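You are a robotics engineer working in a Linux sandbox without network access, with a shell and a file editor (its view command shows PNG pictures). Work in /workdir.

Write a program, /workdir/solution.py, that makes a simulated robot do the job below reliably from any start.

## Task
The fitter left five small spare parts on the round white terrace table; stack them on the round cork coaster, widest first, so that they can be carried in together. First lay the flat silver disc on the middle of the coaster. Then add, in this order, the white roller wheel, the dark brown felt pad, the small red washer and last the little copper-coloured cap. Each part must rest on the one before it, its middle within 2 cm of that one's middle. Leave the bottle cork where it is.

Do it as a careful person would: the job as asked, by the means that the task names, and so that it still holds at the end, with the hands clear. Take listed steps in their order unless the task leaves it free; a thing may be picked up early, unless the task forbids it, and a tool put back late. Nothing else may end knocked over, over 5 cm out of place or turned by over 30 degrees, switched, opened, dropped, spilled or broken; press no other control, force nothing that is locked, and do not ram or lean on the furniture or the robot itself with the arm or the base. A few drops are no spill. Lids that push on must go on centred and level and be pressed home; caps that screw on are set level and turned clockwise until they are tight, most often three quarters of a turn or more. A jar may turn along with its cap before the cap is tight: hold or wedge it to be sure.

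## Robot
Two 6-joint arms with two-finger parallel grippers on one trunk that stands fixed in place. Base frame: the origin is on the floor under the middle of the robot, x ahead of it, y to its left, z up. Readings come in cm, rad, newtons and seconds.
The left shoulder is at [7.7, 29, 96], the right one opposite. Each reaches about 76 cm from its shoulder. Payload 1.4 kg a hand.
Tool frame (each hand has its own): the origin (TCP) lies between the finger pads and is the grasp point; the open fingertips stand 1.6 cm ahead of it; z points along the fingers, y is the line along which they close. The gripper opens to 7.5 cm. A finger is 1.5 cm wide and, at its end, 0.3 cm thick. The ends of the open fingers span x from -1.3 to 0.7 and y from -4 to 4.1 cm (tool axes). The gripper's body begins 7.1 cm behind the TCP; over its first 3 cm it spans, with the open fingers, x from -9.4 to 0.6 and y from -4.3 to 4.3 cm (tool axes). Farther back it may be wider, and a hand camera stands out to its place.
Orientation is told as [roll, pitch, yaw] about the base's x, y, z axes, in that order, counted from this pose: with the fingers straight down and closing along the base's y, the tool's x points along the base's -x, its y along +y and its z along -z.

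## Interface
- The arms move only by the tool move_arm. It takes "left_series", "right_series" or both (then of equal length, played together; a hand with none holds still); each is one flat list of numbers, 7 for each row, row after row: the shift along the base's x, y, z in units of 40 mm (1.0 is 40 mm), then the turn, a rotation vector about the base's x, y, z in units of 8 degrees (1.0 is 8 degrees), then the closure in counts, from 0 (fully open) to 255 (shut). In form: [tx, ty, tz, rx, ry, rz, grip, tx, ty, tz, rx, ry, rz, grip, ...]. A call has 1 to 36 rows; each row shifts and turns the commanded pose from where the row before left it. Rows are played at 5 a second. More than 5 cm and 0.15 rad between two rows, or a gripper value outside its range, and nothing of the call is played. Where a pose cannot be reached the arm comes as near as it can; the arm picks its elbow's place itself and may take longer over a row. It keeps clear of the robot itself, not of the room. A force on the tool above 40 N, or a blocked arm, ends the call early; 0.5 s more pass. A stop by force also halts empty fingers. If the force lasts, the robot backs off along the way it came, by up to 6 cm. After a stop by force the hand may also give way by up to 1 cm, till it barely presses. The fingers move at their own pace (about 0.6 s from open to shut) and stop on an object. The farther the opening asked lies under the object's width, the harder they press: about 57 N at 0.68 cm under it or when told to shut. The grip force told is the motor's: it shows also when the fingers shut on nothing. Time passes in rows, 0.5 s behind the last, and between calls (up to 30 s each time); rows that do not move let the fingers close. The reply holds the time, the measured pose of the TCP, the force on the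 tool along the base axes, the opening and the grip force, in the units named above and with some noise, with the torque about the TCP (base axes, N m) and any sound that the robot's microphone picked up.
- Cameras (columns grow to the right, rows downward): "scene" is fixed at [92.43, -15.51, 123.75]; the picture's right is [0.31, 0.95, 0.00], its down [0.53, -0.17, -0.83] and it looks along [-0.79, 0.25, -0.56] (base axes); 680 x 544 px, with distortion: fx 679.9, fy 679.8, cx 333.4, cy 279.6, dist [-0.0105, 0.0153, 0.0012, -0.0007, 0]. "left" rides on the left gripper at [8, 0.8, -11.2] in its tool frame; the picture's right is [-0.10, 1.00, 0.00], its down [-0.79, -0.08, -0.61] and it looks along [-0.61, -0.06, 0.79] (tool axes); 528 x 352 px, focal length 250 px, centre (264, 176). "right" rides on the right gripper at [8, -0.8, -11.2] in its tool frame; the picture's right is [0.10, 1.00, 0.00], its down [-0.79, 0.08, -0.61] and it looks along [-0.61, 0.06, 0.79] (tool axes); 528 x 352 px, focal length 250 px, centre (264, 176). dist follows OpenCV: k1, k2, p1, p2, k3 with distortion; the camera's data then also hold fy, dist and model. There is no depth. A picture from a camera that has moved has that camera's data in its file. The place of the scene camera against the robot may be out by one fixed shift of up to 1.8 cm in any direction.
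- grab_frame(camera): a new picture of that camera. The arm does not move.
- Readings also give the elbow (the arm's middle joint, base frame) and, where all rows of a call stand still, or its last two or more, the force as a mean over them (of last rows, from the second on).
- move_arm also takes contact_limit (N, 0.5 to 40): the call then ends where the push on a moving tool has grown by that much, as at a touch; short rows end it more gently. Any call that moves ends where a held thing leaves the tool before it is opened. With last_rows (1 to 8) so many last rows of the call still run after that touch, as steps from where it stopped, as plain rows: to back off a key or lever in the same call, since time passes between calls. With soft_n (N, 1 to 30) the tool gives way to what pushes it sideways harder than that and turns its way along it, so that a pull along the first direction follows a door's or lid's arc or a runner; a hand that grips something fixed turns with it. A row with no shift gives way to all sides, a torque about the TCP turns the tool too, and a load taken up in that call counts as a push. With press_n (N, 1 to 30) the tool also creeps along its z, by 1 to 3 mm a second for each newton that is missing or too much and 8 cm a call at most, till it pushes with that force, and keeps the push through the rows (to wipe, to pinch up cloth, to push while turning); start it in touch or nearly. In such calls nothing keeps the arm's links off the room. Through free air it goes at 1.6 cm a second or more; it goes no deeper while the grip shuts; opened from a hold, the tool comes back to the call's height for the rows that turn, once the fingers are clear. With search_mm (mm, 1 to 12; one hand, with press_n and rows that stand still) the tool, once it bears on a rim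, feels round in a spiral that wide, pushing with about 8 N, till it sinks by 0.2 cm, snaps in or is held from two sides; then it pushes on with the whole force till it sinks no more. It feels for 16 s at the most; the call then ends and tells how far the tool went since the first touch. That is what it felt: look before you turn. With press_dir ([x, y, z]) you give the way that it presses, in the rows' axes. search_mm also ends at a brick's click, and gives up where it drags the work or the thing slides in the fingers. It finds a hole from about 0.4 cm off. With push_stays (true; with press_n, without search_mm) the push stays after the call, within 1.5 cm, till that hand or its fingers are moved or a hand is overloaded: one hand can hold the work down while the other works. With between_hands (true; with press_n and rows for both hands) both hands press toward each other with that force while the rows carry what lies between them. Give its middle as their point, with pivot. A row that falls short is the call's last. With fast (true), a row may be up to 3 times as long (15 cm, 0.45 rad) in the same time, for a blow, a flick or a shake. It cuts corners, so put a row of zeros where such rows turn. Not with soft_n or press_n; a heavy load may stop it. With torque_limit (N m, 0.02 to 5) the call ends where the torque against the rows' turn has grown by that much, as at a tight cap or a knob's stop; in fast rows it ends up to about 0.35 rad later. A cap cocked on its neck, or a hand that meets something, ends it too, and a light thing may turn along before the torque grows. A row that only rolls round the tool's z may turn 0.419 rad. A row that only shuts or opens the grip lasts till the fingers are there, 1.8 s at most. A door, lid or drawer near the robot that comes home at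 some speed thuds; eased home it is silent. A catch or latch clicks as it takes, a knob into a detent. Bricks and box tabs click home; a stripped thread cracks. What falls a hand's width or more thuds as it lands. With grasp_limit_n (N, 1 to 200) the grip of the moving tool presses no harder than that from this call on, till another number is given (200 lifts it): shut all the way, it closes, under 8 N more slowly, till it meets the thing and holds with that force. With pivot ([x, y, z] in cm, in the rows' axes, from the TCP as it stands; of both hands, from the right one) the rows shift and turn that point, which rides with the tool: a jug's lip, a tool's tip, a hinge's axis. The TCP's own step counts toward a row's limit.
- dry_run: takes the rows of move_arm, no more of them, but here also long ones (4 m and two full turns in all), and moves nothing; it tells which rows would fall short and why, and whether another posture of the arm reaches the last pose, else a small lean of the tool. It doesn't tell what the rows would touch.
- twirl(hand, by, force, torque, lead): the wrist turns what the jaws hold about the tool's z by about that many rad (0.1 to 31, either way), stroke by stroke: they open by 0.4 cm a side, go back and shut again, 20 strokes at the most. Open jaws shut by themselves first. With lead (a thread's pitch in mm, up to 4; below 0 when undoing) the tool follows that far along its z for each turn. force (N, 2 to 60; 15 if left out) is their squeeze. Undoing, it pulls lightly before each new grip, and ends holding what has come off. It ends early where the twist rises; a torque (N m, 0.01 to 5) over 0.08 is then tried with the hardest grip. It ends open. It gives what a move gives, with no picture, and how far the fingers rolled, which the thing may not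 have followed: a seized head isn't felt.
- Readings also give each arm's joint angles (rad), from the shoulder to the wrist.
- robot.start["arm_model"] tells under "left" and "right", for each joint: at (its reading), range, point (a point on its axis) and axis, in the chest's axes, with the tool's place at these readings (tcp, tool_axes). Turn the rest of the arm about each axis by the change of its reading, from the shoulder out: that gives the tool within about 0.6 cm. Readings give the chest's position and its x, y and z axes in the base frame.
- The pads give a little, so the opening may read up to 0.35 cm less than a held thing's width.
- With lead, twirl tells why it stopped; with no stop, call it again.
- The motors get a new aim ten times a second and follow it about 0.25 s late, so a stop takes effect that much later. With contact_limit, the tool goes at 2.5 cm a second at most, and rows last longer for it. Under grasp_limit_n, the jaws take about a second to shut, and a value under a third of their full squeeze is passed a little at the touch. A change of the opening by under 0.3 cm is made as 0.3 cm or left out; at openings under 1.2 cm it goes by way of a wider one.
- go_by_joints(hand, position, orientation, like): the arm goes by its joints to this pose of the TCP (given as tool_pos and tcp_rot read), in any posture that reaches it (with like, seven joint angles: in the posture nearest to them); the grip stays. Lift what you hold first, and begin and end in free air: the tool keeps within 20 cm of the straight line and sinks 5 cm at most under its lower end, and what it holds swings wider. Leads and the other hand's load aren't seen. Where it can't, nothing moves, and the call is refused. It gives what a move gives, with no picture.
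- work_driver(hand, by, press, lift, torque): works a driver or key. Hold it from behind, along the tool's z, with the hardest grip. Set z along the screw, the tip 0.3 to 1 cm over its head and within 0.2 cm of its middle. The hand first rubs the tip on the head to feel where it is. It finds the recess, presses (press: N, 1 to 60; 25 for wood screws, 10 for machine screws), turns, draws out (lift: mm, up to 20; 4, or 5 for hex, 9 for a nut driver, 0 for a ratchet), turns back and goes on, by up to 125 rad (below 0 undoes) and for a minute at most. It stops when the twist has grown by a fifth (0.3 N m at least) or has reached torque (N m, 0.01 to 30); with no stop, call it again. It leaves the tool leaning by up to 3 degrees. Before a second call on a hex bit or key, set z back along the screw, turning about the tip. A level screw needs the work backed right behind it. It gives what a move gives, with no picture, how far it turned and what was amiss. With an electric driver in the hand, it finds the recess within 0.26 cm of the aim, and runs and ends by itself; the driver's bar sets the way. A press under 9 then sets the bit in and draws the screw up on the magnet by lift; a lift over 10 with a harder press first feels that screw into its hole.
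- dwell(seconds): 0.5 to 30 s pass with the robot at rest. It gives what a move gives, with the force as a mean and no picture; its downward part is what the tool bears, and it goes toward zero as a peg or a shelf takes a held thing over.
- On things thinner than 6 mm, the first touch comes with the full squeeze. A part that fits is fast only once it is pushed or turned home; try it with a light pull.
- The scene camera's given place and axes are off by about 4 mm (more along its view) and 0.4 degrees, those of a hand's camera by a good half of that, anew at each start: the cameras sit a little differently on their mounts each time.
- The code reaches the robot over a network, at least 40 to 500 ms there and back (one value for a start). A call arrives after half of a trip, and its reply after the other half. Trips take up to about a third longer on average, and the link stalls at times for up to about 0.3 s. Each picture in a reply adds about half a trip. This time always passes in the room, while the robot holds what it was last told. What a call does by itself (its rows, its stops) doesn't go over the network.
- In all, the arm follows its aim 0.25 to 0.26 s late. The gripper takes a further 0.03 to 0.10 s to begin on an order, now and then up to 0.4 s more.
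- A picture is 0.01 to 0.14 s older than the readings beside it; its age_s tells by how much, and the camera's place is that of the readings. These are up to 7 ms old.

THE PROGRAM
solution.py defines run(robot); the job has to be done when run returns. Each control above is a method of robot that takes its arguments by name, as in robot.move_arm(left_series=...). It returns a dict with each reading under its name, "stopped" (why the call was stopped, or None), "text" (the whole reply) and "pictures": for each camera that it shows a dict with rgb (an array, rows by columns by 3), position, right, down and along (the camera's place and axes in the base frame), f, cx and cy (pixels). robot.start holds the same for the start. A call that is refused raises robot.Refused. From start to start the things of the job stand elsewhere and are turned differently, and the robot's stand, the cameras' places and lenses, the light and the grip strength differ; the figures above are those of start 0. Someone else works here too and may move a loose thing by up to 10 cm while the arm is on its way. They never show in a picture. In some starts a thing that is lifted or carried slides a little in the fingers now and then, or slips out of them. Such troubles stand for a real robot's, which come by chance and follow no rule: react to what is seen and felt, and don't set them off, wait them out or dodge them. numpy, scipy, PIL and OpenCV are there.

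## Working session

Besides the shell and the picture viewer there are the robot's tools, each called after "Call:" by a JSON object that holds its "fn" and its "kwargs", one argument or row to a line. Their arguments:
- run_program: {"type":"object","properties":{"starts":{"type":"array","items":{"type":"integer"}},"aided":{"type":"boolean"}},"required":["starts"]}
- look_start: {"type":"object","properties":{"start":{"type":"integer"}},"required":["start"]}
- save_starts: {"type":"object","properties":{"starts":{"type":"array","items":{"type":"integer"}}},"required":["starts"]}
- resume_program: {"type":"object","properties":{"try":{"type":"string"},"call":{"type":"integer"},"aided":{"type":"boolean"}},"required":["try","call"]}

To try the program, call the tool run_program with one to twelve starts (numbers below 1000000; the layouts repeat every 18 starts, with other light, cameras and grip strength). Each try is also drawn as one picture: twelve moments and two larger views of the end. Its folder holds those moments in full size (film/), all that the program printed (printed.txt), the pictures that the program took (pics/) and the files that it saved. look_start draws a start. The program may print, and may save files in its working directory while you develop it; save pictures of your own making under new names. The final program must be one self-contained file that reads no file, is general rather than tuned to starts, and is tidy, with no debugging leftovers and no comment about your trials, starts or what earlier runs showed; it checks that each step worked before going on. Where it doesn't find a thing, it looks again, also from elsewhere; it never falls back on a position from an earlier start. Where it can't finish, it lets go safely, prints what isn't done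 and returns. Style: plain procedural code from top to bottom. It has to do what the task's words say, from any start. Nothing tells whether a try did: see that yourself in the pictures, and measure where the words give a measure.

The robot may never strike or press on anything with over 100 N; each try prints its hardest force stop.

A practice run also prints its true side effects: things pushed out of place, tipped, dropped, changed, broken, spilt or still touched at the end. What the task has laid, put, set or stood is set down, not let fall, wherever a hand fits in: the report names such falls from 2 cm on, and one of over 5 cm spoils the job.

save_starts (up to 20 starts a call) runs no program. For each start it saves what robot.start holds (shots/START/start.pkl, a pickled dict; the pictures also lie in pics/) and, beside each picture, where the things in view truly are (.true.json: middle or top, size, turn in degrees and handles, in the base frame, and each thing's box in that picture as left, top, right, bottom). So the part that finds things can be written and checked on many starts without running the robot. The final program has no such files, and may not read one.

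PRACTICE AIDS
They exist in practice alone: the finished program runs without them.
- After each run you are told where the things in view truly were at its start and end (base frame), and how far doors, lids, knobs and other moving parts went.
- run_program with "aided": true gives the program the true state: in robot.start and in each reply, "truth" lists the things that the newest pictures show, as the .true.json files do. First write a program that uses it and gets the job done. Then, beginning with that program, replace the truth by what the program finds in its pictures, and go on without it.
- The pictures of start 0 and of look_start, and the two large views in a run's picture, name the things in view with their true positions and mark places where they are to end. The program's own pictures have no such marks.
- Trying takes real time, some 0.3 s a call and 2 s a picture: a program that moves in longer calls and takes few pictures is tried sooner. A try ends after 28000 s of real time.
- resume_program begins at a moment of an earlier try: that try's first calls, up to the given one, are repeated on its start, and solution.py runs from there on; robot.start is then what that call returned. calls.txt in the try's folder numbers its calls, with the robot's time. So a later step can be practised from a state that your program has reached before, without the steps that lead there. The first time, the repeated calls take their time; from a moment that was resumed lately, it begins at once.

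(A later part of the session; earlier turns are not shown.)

Call:
{"fn": "run_program", "kwargs": {
  "starts": [106,107,108,109,110,111,112,113,114,115,116,117]
}}

```text
start 106: the program ran to its end; ended at 183 s after 150 calls; force stops 0; side effects: none; picture: runs/010_start106/film.png
truly, at the start (base frame, cm): shower screen middle [36.6, 29.0, 73.9], turned -174.0 degrees; cork coaster middle [38.2, 14.1, 73.9], turned -174.0 degrees; door roller middle [37.9, -1.0, 74.3], turned -174.0 degrees; felt pad middle [27.0, 24.9, 73.9], turned -174.0 degrees; tap washer middle [28.2, 4.9, 73.9], turned -174.0 degrees; pipe cap middle [49.5, 12.4, 74.4], turned -174.0 degrees; cork middle [51.8, 27.7, 75.7], turned -174.0 degrees; far terrace table middle [51.2, 15.6, 36.6], turned -174.0 degrees
truly, at the end (base frame, cm): shower screen middle [38.0, 13.9, 74.3], turned 161.0 degrees; cork coaster middle [38.3, 14.2, 73.9], turned -174.0 degrees; door roller middle [38.3, 13.9, 75.1], turned -156.0 degrees; felt pad middle [38.2, 13.9, 75.9], turned -171.0 degrees; tap washer middle [38.2, 14.0, 76.2], turned -152.0 degrees; pipe cap middle [38.3, 13.9, 77.1], turned -178.0 degrees; cork middle [51.8, 27.7, 75.7], turned -174.0 degrees
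Setback: the pad has moved
All five parts are stacked on the coaster.
['** stacked disc [-0.16 -0.27  0.06] roller [-0.03  0.01 -0.01] pad [ 0.18  0.01 -0.03] washer [0.01 0.01 0.  ] cap [0.03 0.02 0.  ]']

start 107: the program ran to its end; ended at 221 s after 147 calls; force stops 0; side effects: none; picture: runs/010_start107/film.png
truly, at the start (base frame, cm): shower screen middle [44.4, 13.4, 73.9], turned -175.0 degrees; cork coaster middle [45.7, -1.5, 73.9], turned -175.0 degrees; door roller middle [45.0, -16.7, 74.3], turned -175.0 degrees; felt pad middle [34.7, 9.5, 73.9], turned -175.0 degrees; tap washer middle [35.5, -10.5, 73.9], turned -175.0 degrees; pipe cap middle [56.9, -3.6, 74.4], turned -175.0 degrees; cork middle [59.6, 11.7, 75.7], turned -175.0 degrees; far terrace table middle [58.7, -0.4, 36.6], turned -175.0 degrees
truly, at the end (base frame, cm): shower screen middle [45.5, -1.5, 74.3], turned 169.0 degrees; cork coaster middle [45.7, -1.5, 73.9], turned -175.0 degrees; door roller middle [45.3, -0.9, 75.1], turned -163.0 degrees; felt pad middle [45.2, -0.9, 75.9], turned 167.0 degrees; tap washer middle [45.0, -1.0, 76.2], turned -173.0 degrees; pipe cap middle [44.9, -1.1, 77.1], turned -166.0 degrees
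All five parts are stacked on the coaster.
['** stacked disc [-0.08  0.11  0.06] roller [-0.07  0.14  0.02] pad [ 0.03  0.02 -0.  ] washer [-0.67  0.18  0.01] cap [-0.1 -0.1 -0. ]']

start 108: the program ran to its end; ended at 193 s after 147 calls; force stops 0; side effects: none; picture: runs/010_start108/film.png
truly, at the start (base frame, cm): shower screen middle [46.2, 16.9, 73.9], turned 175.0 degrees; cork coaster middle [45.0, 1.9, 73.9], turned 175.0 degrees; door roller middle [41.9, -12.9, 74.3], turned 175.0 degrees; felt pad middle [36.0, 14.7, 73.9], turned 175.0 degrees; tap washer middle [33.4, -5.2, 73.9], turned 175.0 degrees; pipe cap middle [55.8, -1.9, 74.4], turned 175.0 degrees; cork middle [61.0, 12.7, 75.7], turned 175.0 degrees; far terrace table middle [58.0, 0.9, 36.6], turned 175.0 degrees
truly, at the end (base frame, cm): shower screen middle [44.8, 2.0, 74.3], turned 156.0 degrees; cork coaster middle [45.0, 1.9, 73.9], turned 175.0 degrees; door roller middle [45.1, 2.4, 75.1], turned -167.0 degrees; felt pad middle [44.9, 2.4, 75.9], turned 166.0 degrees; tap washer middle [44.9, 2.4, 76.2], turned -168.0 degrees; pipe cap middle [44.7, 2.3, 77.1], turned -174.0 degrees
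All five parts are stacked on the coaster.
['** stacked disc [-0.18  0.09  0.08] roller [ 0.2   0.33 -0.04] pad [-0.23 -0.04 -0.02] washer [0.   0.06 0.04] cap [-0.13 -0.11 -0.  ]']

start 109: the program ran to its end; ended at 181 s after 144 calls; force stops 0; side effects: none; picture: runs/010_start109/film.png
truly, at the start (base frame, cm): shower screen middle [37.3, 0.0, 73.9], turned 179.0 degrees; cork coaster middle [37.0, -15.0, 73.9], turned 179.0 degrees; door roller middle [34.7, -30.0, 74.3], turned 179.0 degrees; felt pad middle [27.3, -2.8, 73.9], turned 179.0 degrees; tap washer middle [25.9, -22.8, 73.9], turned 179.0 degrees; pipe cap middle [48.0, -18.2, 74.4], turned 179.0 degrees; cork middle [52.3, -3.3, 75.7], turned 179.0 degrees; far terrace table middle [50.0, -15.3, 36.6], turned 179.0 degrees
truly, at the end (base frame, cm): shower screen middle [36.9, -15.3, 74.3], turned 161.0 degrees; cork coaster middle [37.0, -15.0, 73.9], turned 179.0 degrees; door roller middle [37.0, -15.1, 75.1], turned -152.0 degrees; felt pad middle [36.8, -15.2, 75.9], turned 153.0 degrees; tap washer middle [36.7, -15.2, 76.2], turned -176.0 degrees; pipe cap middle [36.5, -15.3, 77.1], turned -171.0 degrees
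#21 SLID? disc 0.71 [-0.25 -0.3   0.  ] near 0.70
Setback: the roller has moved
All five parts are stacked on the coaster.
['** stacked disc [-0.09 -0.21  0.05] roller [-0.01  0.13  0.02] pad [-0.14 -0.13 -0.  ] washer [-0.13  0.03  0.01] cap [-0.24 -0.12 -0.  ]']

start 110: the program ran to its end; ended at 188 s after 151 calls; force stops 0; side effects: none; picture: runs/010_start110/film.png
truly, at the start (base frame, cm): shower screen middle [45.2, 9.1, 73.9], turned 174.0 degrees; cork coaster middle [43.8, -5.8, 73.9], turned 174.0 degrees; door roller middle [40.4, -20.6, 74.3], turned 174.0 degrees; felt pad middle [35.0, 7.1, 73.9], turned 174.0 degrees; tap washer middle [32.1, -12.7, 73.9], turned 174.0 degrees; pipe cap middle [54.5, -9.9, 74.4], turned 174.0 degrees; cork middle [59.9, 4.7, 75.7], turned 174.0 degrees; far terrace table middle [56.7, -7.1, 36.6], turned 174.0 degrees
truly, at the end (base frame, cm): shower screen middle [43.9, -5.9, 74.3], turned 159.0 degrees; cork coaster middle [43.8, -5.8, 73.9], turned 174.0 degrees; door roller middle [43.8, -5.8, 75.1], turned -169.0 degrees; felt pad middle [43.7, -6.0, 75.9], turned 155.0 degrees; tap washer middle [43.7, -6.2, 76.2], turned 173.0 degrees; pipe cap middle [43.6, -6.0, 77.1], turned -175.0 degrees
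All five parts are stacked on the coaster.
['** stacked disc [ 0.12 -0.06  0.07] roller [-0.14  0.02  0.02] pad [-0.11 -0.22 -0.01] washer [-0.   -0.08  0.  ] cap [-0.15  0.08 -0.  ]']

start 111: the program ran to its end; ended at 218 s after 151 calls; force stops 0; side effects: none; picture: runs/010_start111/film.png
truly, at the start (base frame, cm): shower screen middle [42.9, 19.1, 73.9], turned -178.0 degrees; cork coaster middle [43.6, 4.1, 73.9], turned -178.0 degrees; door roller middle [42.2, -10.9, 74.3], turned -178.0 degrees; felt pad middle [33.1, 15.7, 73.9], turned -178.0 degrees; tap washer middle [32.9, -4.3, 73.9], turned -178.0 degrees; pipe cap middle [54.7, 1.6, 74.4], turned -178.0 degrees; cork middle [58.0, 16.8, 75.7], turned -178.0 degrees; far terrace table middle [56.5, 4.7, 36.6], turned -178.0 degrees
truly, at the end (base frame, cm): shower screen middle [43.5, 4.1, 74.3], turned 164.0 degrees; cork coaster middle [43.6, 4.1, 73.9], turned -178.0 degrees; door roller middle [43.6, 4.3, 75.1], turned -163.0 degrees; felt pad middle [44.0, 3.9, 75.9], turned 175.0 degrees; tap washer middle [44.6, 3.6, 76.2], turned -160.0 degrees; pipe cap middle [44.9, 3.2, 77.1], turned 178.0 degrees
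All five parts are stacked on the coaster.
['** stacked disc [ 0.06 -0.07  0.08] roller [-0.09  0.23 -0.04] pad [ 0.47 -0.4  -0.  ] washer [ 0.57 -0.31  0.  ] cap [ 0.36 -0.42  0.  ]']

start 112: the program ran to its end; ended at 708 s after 473 calls; force stops 0; side effects: none; picture: runs/010_start112/film.png
truly, at the start (base frame, cm): shower screen middle [40.1, 15.9, 73.9], turned -177.0 degrees; cork coaster middle [40.8, 1.0, 73.9], turned -177.0 degrees; door roller middle [39.5, -14.1, 74.3], turned -177.0 degrees; felt pad middle [30.2, 12.5, 73.9], turned -177.0 degrees; tap washer middle [30.2, -7.5, 73.9], turned -177.0 degrees; pipe cap middle [51.9, -1.5, 74.4], turned -177.0 degrees; cork middle [55.2, 13.6, 75.7], turned -177.0 degrees; far terrace table middle [53.8, 1.6, 36.6], turned -177.0 degrees
truly, at the end (base frame, cm): shower screen middle [43.8, -1.5, 74.5], turned -164.0 degrees; cork coaster middle [43.6, -1.2, 73.9], turned -179.0 degrees; door roller middle [44.9, -2.3, 75.2], turned -155.0 degrees; felt pad middle [40.8, -0.4, 74.3], turned -16.0 degrees; tap washer middle [35.4, -0.5, 73.9], turned 52.0 degrees; pipe cap middle [51.9, -1.5, 74.4], turned -177.0 degrees
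ack: the pad does not lie on the middle of the roller
Setback: the fingers missed the pad
Setback: the washer does not lie on the middle of the pad
Setback: the fingers missed the washer
Setback: the washer has moved
Setback: the fingers missed the washer
#206 SLID? washer 0.69 [-0.65 -0.43  0.  ] near 0.29
#208 SLID? washer 0.23 [-0.92  0.51  0.  ] near 0.11
#211 SLID? washer 0.24 [-0.97  0.57  0.  ] near 0.13
Setback: the pad is not where it was
#215 SLID? washer 0.72 [-0.69 -0.39  0.  ] near 0.38
#218 SLID? washer 0.78 [-0.33 -0.33  0.  ] near 0.63
#221 SLID? washer 0.79 [-0.45 -0.65  0.  ] near 0.39
#243 SLID? pad 0.69 [-0.35  0.23  0.  ] near 0.62
#245 SLID? pad 0.92 [ 0.52 -0.55  0.  ] near 0.52
Setback: the roller is not where it was
#252 SLID? pad 0.71 [-0.7   0.62  0.  ] near 0.64
Setback: the fingers missed the roller
Setback: the disc is not where it was
Setback: the roller is not where it was
Setback: the disc is not where it was
#348 SLID? disc 0.64 [ 0.2  -0.71  0.  ] near 0.49
#350 SLID? disc 0.58 [ 0.8  -0.85  0.  ] near 0.23
#353 SLID? disc 0.60 [-0.43  0.4   0.  ] near 0.59
#359 SLID? disc 0.68 [ 0.89 -0.94  0.  ] near 0.56
#362 SLID? disc 0.66 [ 0.98 -0.83  0.  ] near 0.55
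Setback: the disc has moved
Setback: the disc is not where it was
Setback: the disc is not to be seen
Setback: the disc is not to be seen
Setback: the disc is not where it was
Setback: the disc is not to be seen
Setback: the roller is not where it was
Not stacked: roller, pad, washer, cap
['** stacked disc [ 0.44 -0.46  0.01]']

start 113: the program ran to its end; ended at 198 s after 152 calls; force stops 0; side effects: none; picture: runs/010_start113/film.png
truly, at the start (base frame, cm): shower screen middle [47.3, 14.6, 73.9], turned -179.0 degrees; cork coaster middle [47.7, -0.4, 73.9], turned -179.0 degrees; door roller middle [46.0, -15.4, 74.3], turned -179.0 degrees; felt pad middle [37.4, 11.4, 73.9], turned -179.0 degrees; tap washer middle [36.9, -8.7, 73.9], turned -179.0 degrees; pipe cap middle [58.8, -3.1, 74.4], turned -179.0 degrees; cork middle [62.4, 11.9, 75.7], turned -179.0 degrees; far terrace table middle [60.7, -0.1, 36.6], turned -179.0 degrees
truly, at the end (base frame, cm): shower screen middle [47.7, -0.4, 74.3], turned 165.0 degrees; cork coaster middle [47.7, -0.4, 73.9], turned -179.0 degrees; door roller middle [47.7, -0.3, 75.1], turned -164.0 degrees; felt pad middle [47.6, -0.5, 75.9], turned 164.0 degrees; tap washer middle [47.5, -0.5, 76.2], turned -178.0 degrees; pipe cap middle [47.4, -0.6, 77.1], turned -170.0 degrees
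All five parts are stacked on the coaster.
['** stacked disc [0.11 0.05 0.06] roller [-0.1   0.   -0.02] pad [-0.16 -0.24  0.01] washer [-0.08  0.05  0.02] cap [-0.08 -0.09 -0.  ]']

start 114: the program ran to its end; ended at 231 s after 142 calls; force stops 0; side effects: none; picture: runs/010_start114/film.png
truly, at the start (base frame, cm): shower screen middle [42.1, 23.6, 73.9], turned 180.0 degrees; cork coaster middle [42.1, 8.6, 73.9], turned 180.0 degrees; door roller middle [40.1, -6.4, 74.3], turned 180.0 degrees; felt pad middle [32.1, 20.6, 73.9], turned 180.0 degrees; tap washer middle [31.1, 0.6, 73.9], turned 180.0 degrees; pipe cap middle [53.1, 5.5, 74.4], turned 180.0 degrees; cork middle [57.1, 20.5, 75.7], turned 180.0 degrees; far terrace table middle [55.1, 8.5, 36.6], turned 180.0 degrees
truly, at the end (base frame, cm): shower screen middle [41.9, 8.6, 74.3], turned 158.0 degrees; cork coaster middle [42.1, 8.5, 73.9], turned 180.0 degrees; door roller middle [42.0, 8.6, 75.1], turned -163.0 degrees; felt pad middle [42.0, 8.7, 75.9], turned 169.0 degrees; tap washer middle [41.8, 8.8, 76.2], turned -161.0 degrees; pipe cap middle [41.7, 8.5, 77.1], turned 176.0 degrees
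All five parts are stacked on the coaster.
['** stacked disc [-0.12  0.04  0.06] roller [-0.06  0.06  0.02] pad [ 0.05 -0.07 -0.04] washer [-0.11  0.13  0.01] cap [-0.16 -0.2  -0.  ]']

start 115: the program ran to its end; ended at 180 s after 150 calls; force stops 0; side effects: none; picture: runs/010_start115/film.png
truly, at the start (base frame, cm): shower screen middle [44.9, 10.4, 73.9], turned -177.0 degrees; cork coaster middle [45.7, -4.6, 73.9], turned -177.0 degrees; door roller middle [44.4, -19.7, 74.3], turned -177.0 degrees; felt pad middle [35.0, 6.8, 73.9], turned -177.0 degrees; tap washer middle [35.1, -13.2, 73.9], turned -177.0 degrees; pipe cap middle [56.8, -7.0, 74.4], turned -177.0 degrees; far terrace table middle [58.6, -3.9, 36.6], turned -177.0 degrees; cork middle [60.0, 8.1, 75.7], turned -177.0 degrees
truly, at the end (base frame, cm): shower screen middle [45.6, -4.7, 74.3], turned 168.0 degrees; cork coaster middle [45.7, -4.6, 73.9], turned -177.0 degrees; door roller middle [45.7, -4.6, 75.1], turned -160.0 degrees; felt pad middle [45.5, -4.7, 75.9], turned 164.0 degrees; tap washer middle [45.4, -4.7, 76.2], turned -173.0 degrees; pipe cap middle [45.3, -4.7, 77.1], turned -168.0 degrees
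All five parts are stacked on the coaster.
['** stacked disc [ 0.   -0.04  0.06] roller [-0.04 -0.03  0.03] pad [-0.14 -0.07 -0.02] washer [-0.07  0.03 -0.01] cap [-0.12  0.01 -0.  ]']

start 116: the program ran to its end; ended at 360 s after 239 calls; force stops 0; side effects: none; picture: runs/010_start116/film.png
truly, at the start (base frame, cm): shower screen middle [44.0, 11.0, 73.9], turned -175.0 degrees; cork coaster middle [45.2, -4.0, 73.9], turned -175.0 degrees; door roller middle [44.4, -19.1, 74.3], turned -175.0 degrees; felt pad middle [34.2, 7.2, 73.9], turned -175.0 degrees; tap washer middle [34.9, -12.8, 73.9], turned -175.0 degrees; pipe cap middle [56.4, -6.1, 74.4], turned -175.0 degrees; far terrace table middle [58.1, -2.9, 36.6], turned -175.0 degrees; cork middle [59.2, 9.2, 75.7], turned -175.0 degrees
truly, at the end (base frame, cm): shower screen middle [45.2, -4.0, 74.3], turned 162.0 degrees; cork coaster middle [45.2, -4.0, 73.9], turned -175.0 degrees; door roller middle [45.1, -3.9, 75.1], turned -160.0 degrees; felt pad middle [45.0, -4.1, 75.9], turned 166.0 degrees; tap washer middle [45.1, -4.0, 76.2], turned -172.0 degrees; pipe cap middle [44.9, -3.9, 77.1], turned -167.0 degrees
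Setback: the disc has moved
Setback: the disc is not where it was
Setback: the fingers missed the disc
Setback: the disc is not where it was
Setback: the disc is not where it was
Setback: the disc is not where it was
Setback: the disc is not where it was
Setback: the disc is not to be seen
All five parts are stacked on the coaster.
['** stacked disc [0.04 0.08 0.06] roller [-0.15 -0.05  0.  ] pad [-0.09 -0.22 -0.  ] washer [0.12 0.11 0.01] cap [-0.28  0.13 -0.  ]']

start 117: the program ran to its end; ended at 210 s after 148 calls; force stops 0; side effects: none; picture: runs/010_start117/film.png
truly, at the start (base frame, cm): shower screen middle [42.5, 9.3, 73.9], turned -178.0 degrees; cork coaster middle [43.0, -5.7, 73.9], turned -178.0 degrees; door roller middle [41.4, -20.7, 74.3], turned -178.0 degrees; felt pad middle [32.6, 6.0, 73.9], turned -178.0 degrees; tap washer middle [32.2, -14.0, 73.9], turned -178.0 degrees; pipe cap middle [54.0, -8.4, 74.4], turned -178.0 degrees; cork middle [57.6, 6.8, 75.7], turned -178.0 degrees; far terrace table middle [56.0, -5.3, 36.6], turned -178.0 degrees
truly, at the end (base frame, cm): shower screen middle [43.0, -5.7, 74.3], turned 165.0 degrees; cork coaster middle [43.0, -5.7, 73.9], turned -178.0 degrees; door roller middle [43.3, -5.4, 75.1], turned -160.0 degrees; felt pad middle [43.1, -5.5, 75.9], turned 162.0 degrees; tap washer middle [43.0, -5.4, 76.2], turned -175.0 degrees; pipe cap middle [42.9, -5.4, 77.1], turned -170.0 degrees
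All five parts are stacked on the coaster.
['** stacked disc [0.11 0.06 0.04] roller [0.26 0.17 0.02] pad [-0.26 -0.08 -0.02] washer [-0.04  0.07  0.04] cap [-0.13 -0.03 -0.  ]']
```

```bash
cd /workdir; head -150 runs/010_start112/trace.txt | cut -c1-215 | sed 's/ | read z [0-9.]*//; s/ ([0-9.]*s)//' | sed -n '1,12p;36,135p'
```

```text
#1 3s l cmd [-10.55  23.37   7.53] got [-10.58  23.16   7.36] tip [24.39 39.49] h 26.23 roll 0.4 tilt -0.2 w 7.50 F [ 0. -1. -2.] g 0
#2 6s r cmd [ -6.78 -29.84   6.23] got [ -6.88 -29.75   6.1 ] tip [ 24.32 -39.61] h 26.27 roll -0.3 tilt 0.1 w 7.50 F [-2.  2. -3.] g 0
#3   look scene z 72.78 coaster 0.98 pad 0.99 disc 0.95 cork 0.93 cap 0.93 washer 0.93 roller 0.80
== disc: left tilt 3 swing 0 at [40.41 16.33 72.78] level -0.00 tip_shift None
#4 20s l cmd [ 11.52 -34.76 -13.05] got [ 11.36 -34.43 -12.72] tip [35.95  5.66] h 14.67 roll -0.4 tilt 5.8 w 7.50 F [-4.  3. -2.] g 0
#5   look left z 73.32 coaster 0.98 cork 0.92 cap 0.89 washer 0.94 | h 13.90 roll -0.3 miss [ -4.14  11.45 -13.95]
#6 22s l cmd [-1.52 13.53  0.41] got [-1.31 13.22  0.12] tip [34.59 18.65] h 14.05 roll -0.1 tilt 5.5 w 7.50 F [ 1. -1.  0.] g 0
#7   look left z 73.14 coaster 0.98 pad 0.98 disc 0.75 cork 0.89 cap 0.71 washer 0.78 roller 0.57 | h 14.19 roll -0.1 miss [  5.66   0.16 -14.21]
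== disc: left tilt 6 swing 0 at [40.46 16.48 73.13] level -0.00 tip_shift [-0.05  0.    0.03]
#8 24s l cmd [ 5.37 -2.   -8.12] got [ 5.01 -1.91 -7.78] tip [39.75 16.71] h 6.35 roll 0.1 tilt 5.7 w 7.50 F [-6.  1.  1.] g 0 miss [ 0.37  0.04 -6.35]
#9   look left z 73.20 coaster 0.98 pad 0.56 -disc 0.03 cork 0.91 roller 0.62 | h 6.26 roll -0.0 miss [ 0.27 -0.07 -6.27]
Setback: the disc is not where it was
#32 54s l cmd [-0.1   0.15 -0.45] got [-0.15  0.17 -0.59] tip [41.47  1.19] h 0.59 roll 0.2 tilt 6.0 w 4.66 F [ 0. -0.  1.] g 13 miss [ 0.05  0.02 -0.21]
#33 56s l cmd [ 0.06 -0.02 -0.13] got [-0.06  0.06 -0.16] tip [41.39  1.25] h 0.43 roll -0.1 tilt 5.7 w 4.66 F [-5.  4.  2.] g 13 miss [ 0.15  0.02 -0.05]
#34   look left z 73.58 coaster 0.95 washer 0.87 roller 0.60 | h 0.44 roll 0.0 miss [ 0.16  0.14 -0.07] held 0.94 [0.   0.02 0.  ] near 0.94
#35 57s l cmd [ 0.16 -0.01  0.55] got [-0.01 -0.01  0.07] tip [41.34  1.1 ] h 0.51 roll 0.1 tilt 5.7 w 4.66 F [-3.  1. -0.] g 13 miss [ 0.17  0.14 -0.13]
#36 58s l cmd [0. 0. 0.] got [0.   0.01 0.  ] tip [41.34  1.11] h 0.51 roll 0.1 tilt 5.7 w 5.66 F [-2.  2.  0.] g 0 miss [ 0.17  0.14 -0.13]
#37 60s l cmd [ 0.23 -0.2   3.77] got [-0.08  0.1   2.83] tip [41.24  1.2 ] h 3.35 roll 0.3 tilt 5.5 w 5.66 F [ 1. -1. -2.] g 0
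#38   look left z 73.58 coaster 0.95 washer 0.86 roller 0.62 disc 0.93 | h 3.30 roll 0.1 miss [ 0.27 -0.07 -2.92]
** stacked disc [-0.11 -0.1   0.  ]
== roller: right tilt 9 swing 0 at [ 40.27 -14.06  73.6 ] level 0.02 tip_shift None
#39 65s l cmd [-16.86  38.27  23.25] got [-16.1   36.98  23.47] tip [25.22 38.41] h 27.03 roll 0.1 tilt 1.2 w 5.66 F [-2. -2. -3.] g 0
#40 69s r cmd [ 12.2   37.05 -12.27] got [ 12.22  36.93 -11.96] tip [36.76 -3.31] h 14.65 roll 0.4 tilt 5.7 w 7.50 F [-3. -4. -0.] g 0
#41   look right z 73.67 coaster 0.97 pad 0.98 cork 0.88 disc 0.97 | h 14.47 roll 0.9 miss [ -4.23 -10.79 -14.14]
#42 71s r cmd [ -2.92 -13.59  -0.14] got [ -2.88 -13.39  -0.34] tip [ 34.35 -16.6 ] h 14.14 roll -0.2 tilt 5.2 w 7.50 F [2. 2. 1.] g 0
#43   look right z 73.56 coaster 0.98 pad 0.99 cap 0.81 washer 0.96 roller 0.84 | h 14.25 roll 0.0 miss [  6.01  -0.48 -13.91]
== roller: right tilt 9 swing 0 at [ 40.19 -14.1   73.57] level 0.02 tip_shift [-0.03  0.26 -0.01]
#44 73s r cmd [ 5.53  2.19 -7.87] got [ 5.52  2.26 -7.54] tip [ 39.83 -14.18] h 6.65 roll 0.2 tilt 9.8 w 7.50 F [-2. -1.  2.] g 0 miss [-0.05 -0.1  -6.33]
#45   look right z 73.61 coaster 0.97 cap 0.85 washer 0.93 roller 0.80 disc 0.95 | h 6.69 roll 0.1 miss [-0.14 -0.04 -6.37]
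#46 75s r cmd [-0.09 -0.06 -4.17] got [ 0.17 -0.05 -3.97] tip [ 40.07 -14.23] h 2.72 roll 0.2 tilt 9.2 w 5.20 F [0. 1. 2.] g 0 miss [-0.24  0.09 -2.4 ]
#47   look right z 73.65 coaster 0.96 washer 0.93 roller 0.89 disc 0.92 | h 2.70 roll 0.1 miss [-0.27  0.08 -2.38]
#48 77s r cmd [-0.27 -0.03 -1.24] got [-0.22 -0.02 -1.21] tip [ 39.86 -14.22] h 1.49 roll 0.2 tilt 9.2 w 5.20 F [1. 1. 3.] g 0 miss [-0.06  0.01 -1.18]
#49 78s r cmd [-0.06 -0.   -0.64] got [-0.12 -0.07 -0.71] tip [ 39.72 -14.31] h 0.79 roll 0.0 tilt 8.6 w 5.20 F [-1. -1.  2.] g 0 miss [ 0.1   0.03 -0.46]
#50   look right z 73.69 coaster 0.93 washer 0.87 roller 0.78 disc 0.88 | h 0.75 roll -0.0 miss [ 0.07  0.15 -0.42]
#51 80s r cmd [-0.01  0.16 -0.26] got [-0.05  0.09 -0.26] tip [ 39.73 -14.3 ] h 0.49 roll 0.1 tilt 8.5 w 5.20 F [-0. -0.  1.] g 0 miss [ 0.08  0.04 -0.17]
#52 81s r cmd [ 0.04  0.07 -0.14] got [ 0.13  0.02 -0.21] tip [ 39.88 -14.28] h 0.28 roll -0.3 tilt 9.1 w 5.20 F [ 0. -0.  1.] g 0 miss [-0.07  0.09  0.04]
#53   look right z 73.70 coaster 0.97 washer 0.89 roller 0.77 disc 0.83 | h 0.26 roll -0.3 miss [-0.12  0.19  0.06]
#54   look right z 73.71 coaster 0.97 washer 0.90 roller 0.80 disc 0.84 | h 0.25 roll -0.3 miss [-0.13  0.19  0.07]
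#55 82s r cmd [0.28 0.06 0.39] got [ 0.02 -0.04 -0.01] tip [ 39.96 -14.32] h 0.24 roll -0.1 tilt 9.3 w 5.20 F [-0.  0.  0.] g 0 miss [-0.13  0.22  0.08]
#56 85s r cmd [0. 0. 0.] got [ 0.01 -0.01  0.01] tip [ 39.97 -14.34] h 0.25 roll -0.2 tilt 9.3 w 3.28 F [ 0.  0. -0.] g 9 miss [-0.14  0.24  0.07]
#57 87s r cmd [0.32 0.09 2.16] got [-0.07  0.01  1.44] tip [ 39.89 -14.33] h 1.69 roll -0.2 tilt 9.1 w 3.28 F [ 1. -1. -3.] g 10
#58   look right z 73.71 coaster 0.95 washer 0.93 disc 0.93 | h 1.65 roll -0.4 miss [ 7.62 13.27 -0.62] held 0.86 [-0.02  0.02  0.  ] near 0.86
#59 90s r cmd [ 1.28 15.24  0.74] got [ 1.67 15.43  1.76] tip [41.62  1.03] h 3.36 roll 0.2 tilt 10.6 w 3.28 F [-3. -6. -0.] g 9 miss [-0.48  0.09 -2.33]
#60   look right z 73.67 coaster 0.95 pad 0.97 cork 0.59 cap 0.89 disc 0.97 | h 3.29 roll -0.1 miss [-0.4   0.36 -2.27] held 0.87 [ 0.02 -0.02  0.  ] near 0.87
#61 91s r cmd [-0.52  0.07 -1.19] got [-0.47 -0.1  -1.23] tip [41.16  0.65] h 2.08 roll 0.1 tilt 8.7 w 3.28 F [-4. -3.  1.] g 9 miss [ 0.08  0.15 -1.04]
#62 92s r cmd [-0.05  0.16 -0.57] got [-0.03  0.25 -0.33] tip [41.14  0.9 ] h 1.75 roll -0.0 tilt 9.1 w 3.28 F [-2. -2.  1.] g 9 miss [-0.08 -0.05 -0.71]
#63   look right z 73.68 coaster 0.96 pad 0.97 cap 0.91 disc 0.96 | h 1.81 roll -0.2 miss [-0.06  0.02 -0.77] held 0.91 [-0.02  0.02  0.  ] near 0.91
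#64 94s r cmd [-0.03 -0.05 -0.44] got [ 0.08  0.11 -0.33] tip [41.26  0.95] h 1.47 roll -0.1 tilt 9.3 w 3.28 F [0. 0. 1.] g 9 miss [-0.2  -0.04 -0.44]
#65 95s r cmd [-0.11 -0.16 -0.27] got [-0.07 -0.07 -0.27] tip [41.19  0.88] h 1.20 roll -0.1 tilt 9.3 w 3.28 F [2. 2. 2.] g 10 miss [-0.1  -0.03 -0.17]
#66   look right z 73.70 coaster 0.96 pad 0.98 cap 0.88 disc 0.96 | h 1.20 roll -0.2 miss [-0.09 -0.01 -0.17] held 0.83 [-0.02 -0.02  0.  ] near 0.83
#67 96s r cmd [0.25 0.18 0.64] got [ 0.06  0.02 -0.03] tip [41.25  0.88] h 1.17 roll -0.1 tilt 9.3 w 3.28 F [ 0. -0. -1.] g 9 miss [-0.13  0.01 -0.13]
#68 98s r cmd [0. 0. 0.] got [0.01 0.01 0.  ] tip [41.26  0.89] h 1.17 roll -0.1 tilt 9.3 w 4.58 F [ 2.  1. -0.] g 0 miss [-0.14  0.01 -0.13]
#69 100s r cmd [0.29 0.23 3.69] got [-0.05 -0.12  2.62] tip [41.2   0.77] h 3.79 roll -0.1 tilt 8.8 w 4.58 F [ 1. -1. -2.] g 0
#70   look right z 73.70 coaster 0.96 pad 0.97 cap 0.90 disc 0.96 roller 0.88 | h 3.70 roll -0.2 miss [ 0.22  0.01 -2.64]
** stacked disc [-0.12  0.01  0.03] roller [0.14 0.12 0.01]
== pad: left tilt 6 swing 0 at [30.88 12.52 73.7 ] level 0.01 tip_shift [-0.05  0.    0.03]
#71 105s r cmd [-16.15 -41.42  22.8 ] got [-15.88 -40.88  23.7 ] tip [ 24.74 -39.19] h 27.58 roll -0.0 tilt 1.6 w 4.58 F [-2.  2. -2.] g 0
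#72 108s l cmd [  5.59 -25.35 -20.81] got [  5.28 -25.11 -20.58] tip [30.26 12.96] h 6.24 roll -0.5 tilt 5.6 w 7.46 F [-3.  3.  1.] g 0 miss [ 0.39  0.04 -6.23]
#73   look left z 73.67 coaster 0.94 pad 0.98 washer 0.87 disc 0.95 roller 0.92 | h 6.42 roll -0.6 miss [ 0.26 -0.03 -6.41]
#74 110s l cmd [ 0.14 -0.26 -4.19] got [ 0.56 -0.41 -4.12] tip [31.   12.58] h 2.27 roll 0.3 tilt 6.5 w 4.46 F [-5.  2.  2.] g 0 miss [-0.44 -0.13 -2.27]
#75   look left z 73.64 coaster 0.64 pad 0.98 washer 0.90 | h 2.34 roll 0.2 miss [-0.53 -0.16 -2.34]
#76 112s l cmd [-0.51  0.17 -1.21] got [-0.44 -0.06 -1.  ] tip [30.64 12.51] h 1.33 roll 0.3 tilt 6.3 w 4.46 F [0. 1. 3.] g 0 miss [-0.2   0.14 -1.33]
#77 113s l cmd [-0.07  0.23 -0.71] got [-0.25  0.41 -0.93] tip [30.38 12.93] h 0.40 roll -0.0 tilt 5.6 w 4.46 F [-2.  2.  2.] g 0 miss [ 0.26 -0.04 -0.39]
#78   look left z 73.64 pad 0.97 | h 0.33 roll -0.1 miss [ 0.34  0.01 -0.32]
#79 115s l cmd [ 0.28 -0.19  0.02] got [ 0.18 -0.16  0.01] tip [30.47 12.77] h 0.34 roll -0.0 tilt 6.0 w 4.46 F [-2.  1.  2.] g 0 miss [ 0.1   0.04 -0.33]
#80 116s l cmd [ 0.1  -0.03 -0.13] got [ 0.03  0.03 -0.11] tip [30.5 12.8] h 0.23 roll -0.0 tilt 5.8 w 4.46 F [-2.  2.  2.] g 0 miss [ 0.1  -0.   -0.22]
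#81   look left z 73.63 pad 0.97 | h 0.25 roll -0.1 miss [ 0.09  0.01 -0.24]
#82 117s l cmd [ 0.07 -0.05 -0.34] got [-0.01 -0.   -0.21] tip [30.48 12.8 ] h 0.03 roll 0.2 tilt 5.5 w 4.46 F [-2.  2.  3.] g 0 miss [ 0.11  0.   -0.03]
#83 118s l cmd [ 0.08 -0.05 -0.21] got [0.02 0.02 0.  ] tip [30.5  12.82] h 0.03 roll 0.1 tilt 5.5 w 4.46 F [-2.  0.  4.] g 0 miss [ 0.11 -0.02 -0.03]
#84   look left z 73.63 pad 0.97 | h 0.03 roll 0.1 miss [ 0.08 -0.02 -0.02]
#85 119s l cmd [ 0.18 -0.74 -0.01] got [-0.06 -0.2   0.01] tip [30.42 12.62] h 0.03 roll 0.2 tilt 4.7 w 4.45 F [-3.  3.  5.] g 0 miss [ 0.05  0.19 -0.02]
#86 122s l cmd [0. 0. 0.] got [ 0.03 -0.21  0.  ] tip [30.44 12.41] h 0.03 roll 0.0 tilt 4.7 w 2.69 F [-2.  2.  5.] g 11 miss [-0.09  0.35 -0.02]
#87 124s l cmd [ 0.24 -0.6   2.06] got [ 0.49 -0.72  1.01] tip [30.93 11.68] h 1.04 roll 0.1 tilt 5.0 w 2.70 F [-2.  3. -0.] g 11
#88   look left z 73.64 washer 0.86 | h 0.97 roll 0.3 miss [14.48 -2.17  1.06] held 0.95 [-0.06  0.02  0.  ] near 0.95
#89 127s l cmd [ 10.34 -10.54   2.53] got [ 10.75 -10.72   3.32] tip [41.7   1.06] h 4.14 roll 0.1 tilt 7.0 w 2.70 F [-8.  7. -0.] g 12 miss [-0.47 -0.12 -2.1 ]
#90   look left z 73.65 coaster 0.94 cork 0.57 washer 0.87 disc 0.94 roller 0.89 | h 4.18 roll -0.1 miss [-0.45 -0.18 -2.14] held 0.92 [ 0.1  -0.06  0.  ] near 0.92
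#91 129s l cmd [-0.51  0.14 -1.13] got [-0.42 -0.02 -0.91] tip [41.27  1.13] h 3.27 roll 0.0 tilt 6.5 w 2.70 F [-1.  1.  2.] g 11 miss [-0.18  0.07 -1.27]
#92 130s l cmd [-0.09  0.16 -0.68] got [-0.16  0.25 -0.9 ] tip [41.09  1.4 ] h 2.37 roll 0.0 tilt 5.6 w 2.70 F [-8.  6.  1.] g 11 miss [ 0.13 -0.03 -0.36]
#93   look left z 73.67 coaster 0.94 washer 0.87 disc 0.96 | h 2.47 roll 0.0 miss [ 0.05  0.08 -0.47] held 0.93 [-0.04 -0.02  0.  ] near 0.93
#94 132s l cmd [ 0.12  0.04 -0.28] got [ 0.12 -0.03 -0.24] tip [41.21  1.24] h 2.23 roll 0.1 tilt 5.8 w 2.70 F [ 0. -1.  1.] g 11 miss [-0.04  0.05 -0.21]
#95 133s l cmd [ 0.    0.07 -0.13] got [-0.03  0.03 -0.13] tip [41.19  1.27] h 2.10 roll -0.0 tilt 6.0 w 2.70 F [ 1. -0.  1.] g 11 miss [-0.    0.05 -0.08]
#96   look left z 73.67 coaster 0.93 washer 0.86 disc 0.94 | h 2.08 roll 0.0 miss [-0.02  0.14 -0.06] held 0.94 [0. 0. 0.] near 0.94
#97 134s l cmd [ 0.63 -1.02 -0.1 ] got [ 0.39 -0.72 -0.06] tip [41.54  0.47] h 2.01 roll 0.2 tilt 6.4 w 2.70 F [-5.  5.  2.] g 11 miss [-0.79  0.44  0.01]
#98 135s l cmd [0. 0. 0.] got [ 0.08 -0.06 -0.02] tip [41.63  0.4 ] h 1.99 roll 0.2 tilt 6.7 w 3.70 F [-3.  3.  2.] g 0 miss [-0.9   0.43  0.03]
#99 137s l cmd [ 0.7  -0.96  3.63] got [ 0.37 -0.75  2.06] tip [41.98 -0.34] h 4.04 roll 0.2 tilt 6.5 w 3.70 F [ 0.  1. -2.] g 0
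#100   look left z 73.68 coaster 0.95 washer 0.86 disc 0.93 pad 0.96 | h 3.97 roll 0.3 miss [-0.82  0.39 -1.96]
Setback: the pad does not lie on the middle of the roller
#101 140s l cmd [ 0.37 -0.74  2.07] got [ 0.37 -0.73  2.46] tip [42.21 -0.86] h 6.42 roll 0.5 tilt 7.0 w 3.70 F [-2.  1. -2.] g 0 miss [-1.6   0.66 -4.41]
== pad: left tilt 9 swing 0 at [41.68  0.51 75.69] level 2.02 tip_shift [-0.04  0.    0.  ]
#102 141s l cmd [-0.88  1.69  1.54] got [-0.77  1.26  1.76] tip [41.52  0.31] h 8.23 roll 0.3 tilt 9.3 w 7.50 F [ 5. -4.  0.] g 0 miss [-0.37  0.22 -6.22]
#103   look left z 73.69 coaster 0.97 cork 0.77 cap 0.64 washer 0.92 disc 0.96 pad 0.96 | h 8.28 roll 0.1 miss [-0.45  0.49 -6.27]
#104 143s l cmd [-0.04  0.64 -4.07] got [ 0.09  0.61 -3.24] tip [41.58  0.66] h 5.05 roll -0.1 tilt 10.0 w 4.80 F [-4.  2.  1.] g 0 miss [-0.15 -0.04 -3.04]
#105   look left z 73.68 coaster 0.95 washer 0.88 disc 0.96 pad 0.95 | h 5.13 roll -0.2 miss [-0.21 -0.06 -3.13]
#106 145s l cmd [-0.18  0.04 -1.59] got [-0.35  0.21 -1.62] tip [41.24  0.91] h 3.50 roll -0.1 tilt 8.4 w 4.50 F [-5.  4.  0.] g 0 miss [ 0.26 -0.03 -1.48]
#107 146s l cmd [ 0.16 -0.18 -0.79] got [ 0.41 -0.4  -0.49] tip [41.68  0.5 ] h 3.01 roll 0.1 tilt 9.4 w 4.50 F [-2.  2.  0.] g 0 miss [-0.34  0.01 -1.  ]
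#108   look left z 73.68 coaster 0.96 washer 0.88 disc 0.94 pad 0.93 | h 2.99 roll 0.1 miss [-0.37 -0.11 -0.98]
#109 147s l cmd [-0.34  0.14 -0.54] got [-0.34  0.25 -0.62] tip [41.43  0.84] h 2.38 roll 0.2 tilt 8.9 w 4.50 F [0. 1. 1.] g 0 miss [ 0.07 -0.09 -0.36]
#110 148s l cmd [-0.01 -0.11 -0.23] got [ 0.03 -0.02 -0.24] tip [41.46  0.82] h 2.13 roll 0.2 tilt 8.9 w 4.50 F [-0.  1.  2.] g 0 miss [ 0.03 -0.09 -0.12]
#111   look left z 73.69 coaster 0.95 washer 0.87 disc 0.95 roller 0.76 pad 0.91 | h 2.14 roll 0.1 miss [ 0.   -0.17 -0.13]
#112   look left z 73.69 coaster 0.95 washer 0.87 disc 0.94 roller 0.78 pad 0.92 | h 2.14 roll 0.1 miss [ 0.   -0.17 -0.13]
#113 150s l cmd [ 0.61 -0.92  0.04] got [ 0.39 -0.76 -0.4 ] tip [41.93  0.11] h 1.72 roll 0.3 tilt 9.4 w 4.50 F [-3.  4.  2.] g 0 miss [-0.79  0.16  0.28]
#114 154s l cmd [0. 0. 0.] got [ 0.05 -0.13 -0.05] tip [41.98 -0.02] h 1.67 roll 0.2 tilt 9.7 w 0.02 F [ 1. -1.  1.] g 0 miss [-0.92  0.22  0.33]
#115 155s l cmd [ 0.44 -0.89 -0.45] got [ 0.43 -0.71 -0.2 ] tip [42.42 -0.73] h 1.46 roll 0.5 tilt 10.3 w 0.02 F [-7.  5.  1.] g 0 miss [-1.73  0.44  0.54]
#116 156s l cmd [0. 0. 0.] got [ 0.02 -0.03  0.01] tip [42.44 -0.77] h 1.48 roll 0.4 tilt 10.4 w 3.72 F [-3.  2.  1.] g 0 miss [-1.77  0.45  0.53]
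#117 158s l cmd [ 0.68 -0.93  3.54] got [ 0.5  -0.69  2.06] tip [42.92 -1.46] h 3.52 roll 0.6 tilt 10.2 w 3.72 F [ 1.  0. -2.] g 0 miss [-2.59  0.58 -1.52]
Setback: the fingers missed the pad
#118 160s l cmd [ 0.47 -0.67  2.07] got [ 0.64 -0.96  2.87] tip [43.56 -2.45] h 6.38 roll 0.9 tilt 11.3 w 3.72 F [-4.  4. -1.] g 0 miss [-3.76  0.74 -4.39]
== pad: left tilt 9 swing 0 at [41.7   0.51 75.71] level 2.01 tip_shift [-0.07  0.    0.05]
#119 162s l cmd [-2.1   3.2   1.58] got [-2.18  2.89  1.33] tip [41.34  0.45] h 7.76 roll 0.3 tilt 8.7 w 7.50 F [ 6. -5. -1.] g 0 miss [-0.13  0.25 -5.74]
#120   look left z 73.70 coaster 0.96 cork 0.77 cap 0.70 washer 0.92 disc 0.93 pad 0.97 | h 7.77 roll 0.1 miss [-1.11  0.28 -5.74]
** stacked disc [-0.13 -0.1   0.06] roller [0.04 0.03 0.  ] pad [-0.39 -0.08 -0.  ]
== washer: left tilt 6 swing 0 at [30.68 -7.33 73.7 ] level -0.00 tip_shift [-0.07  0.    0.04]
```

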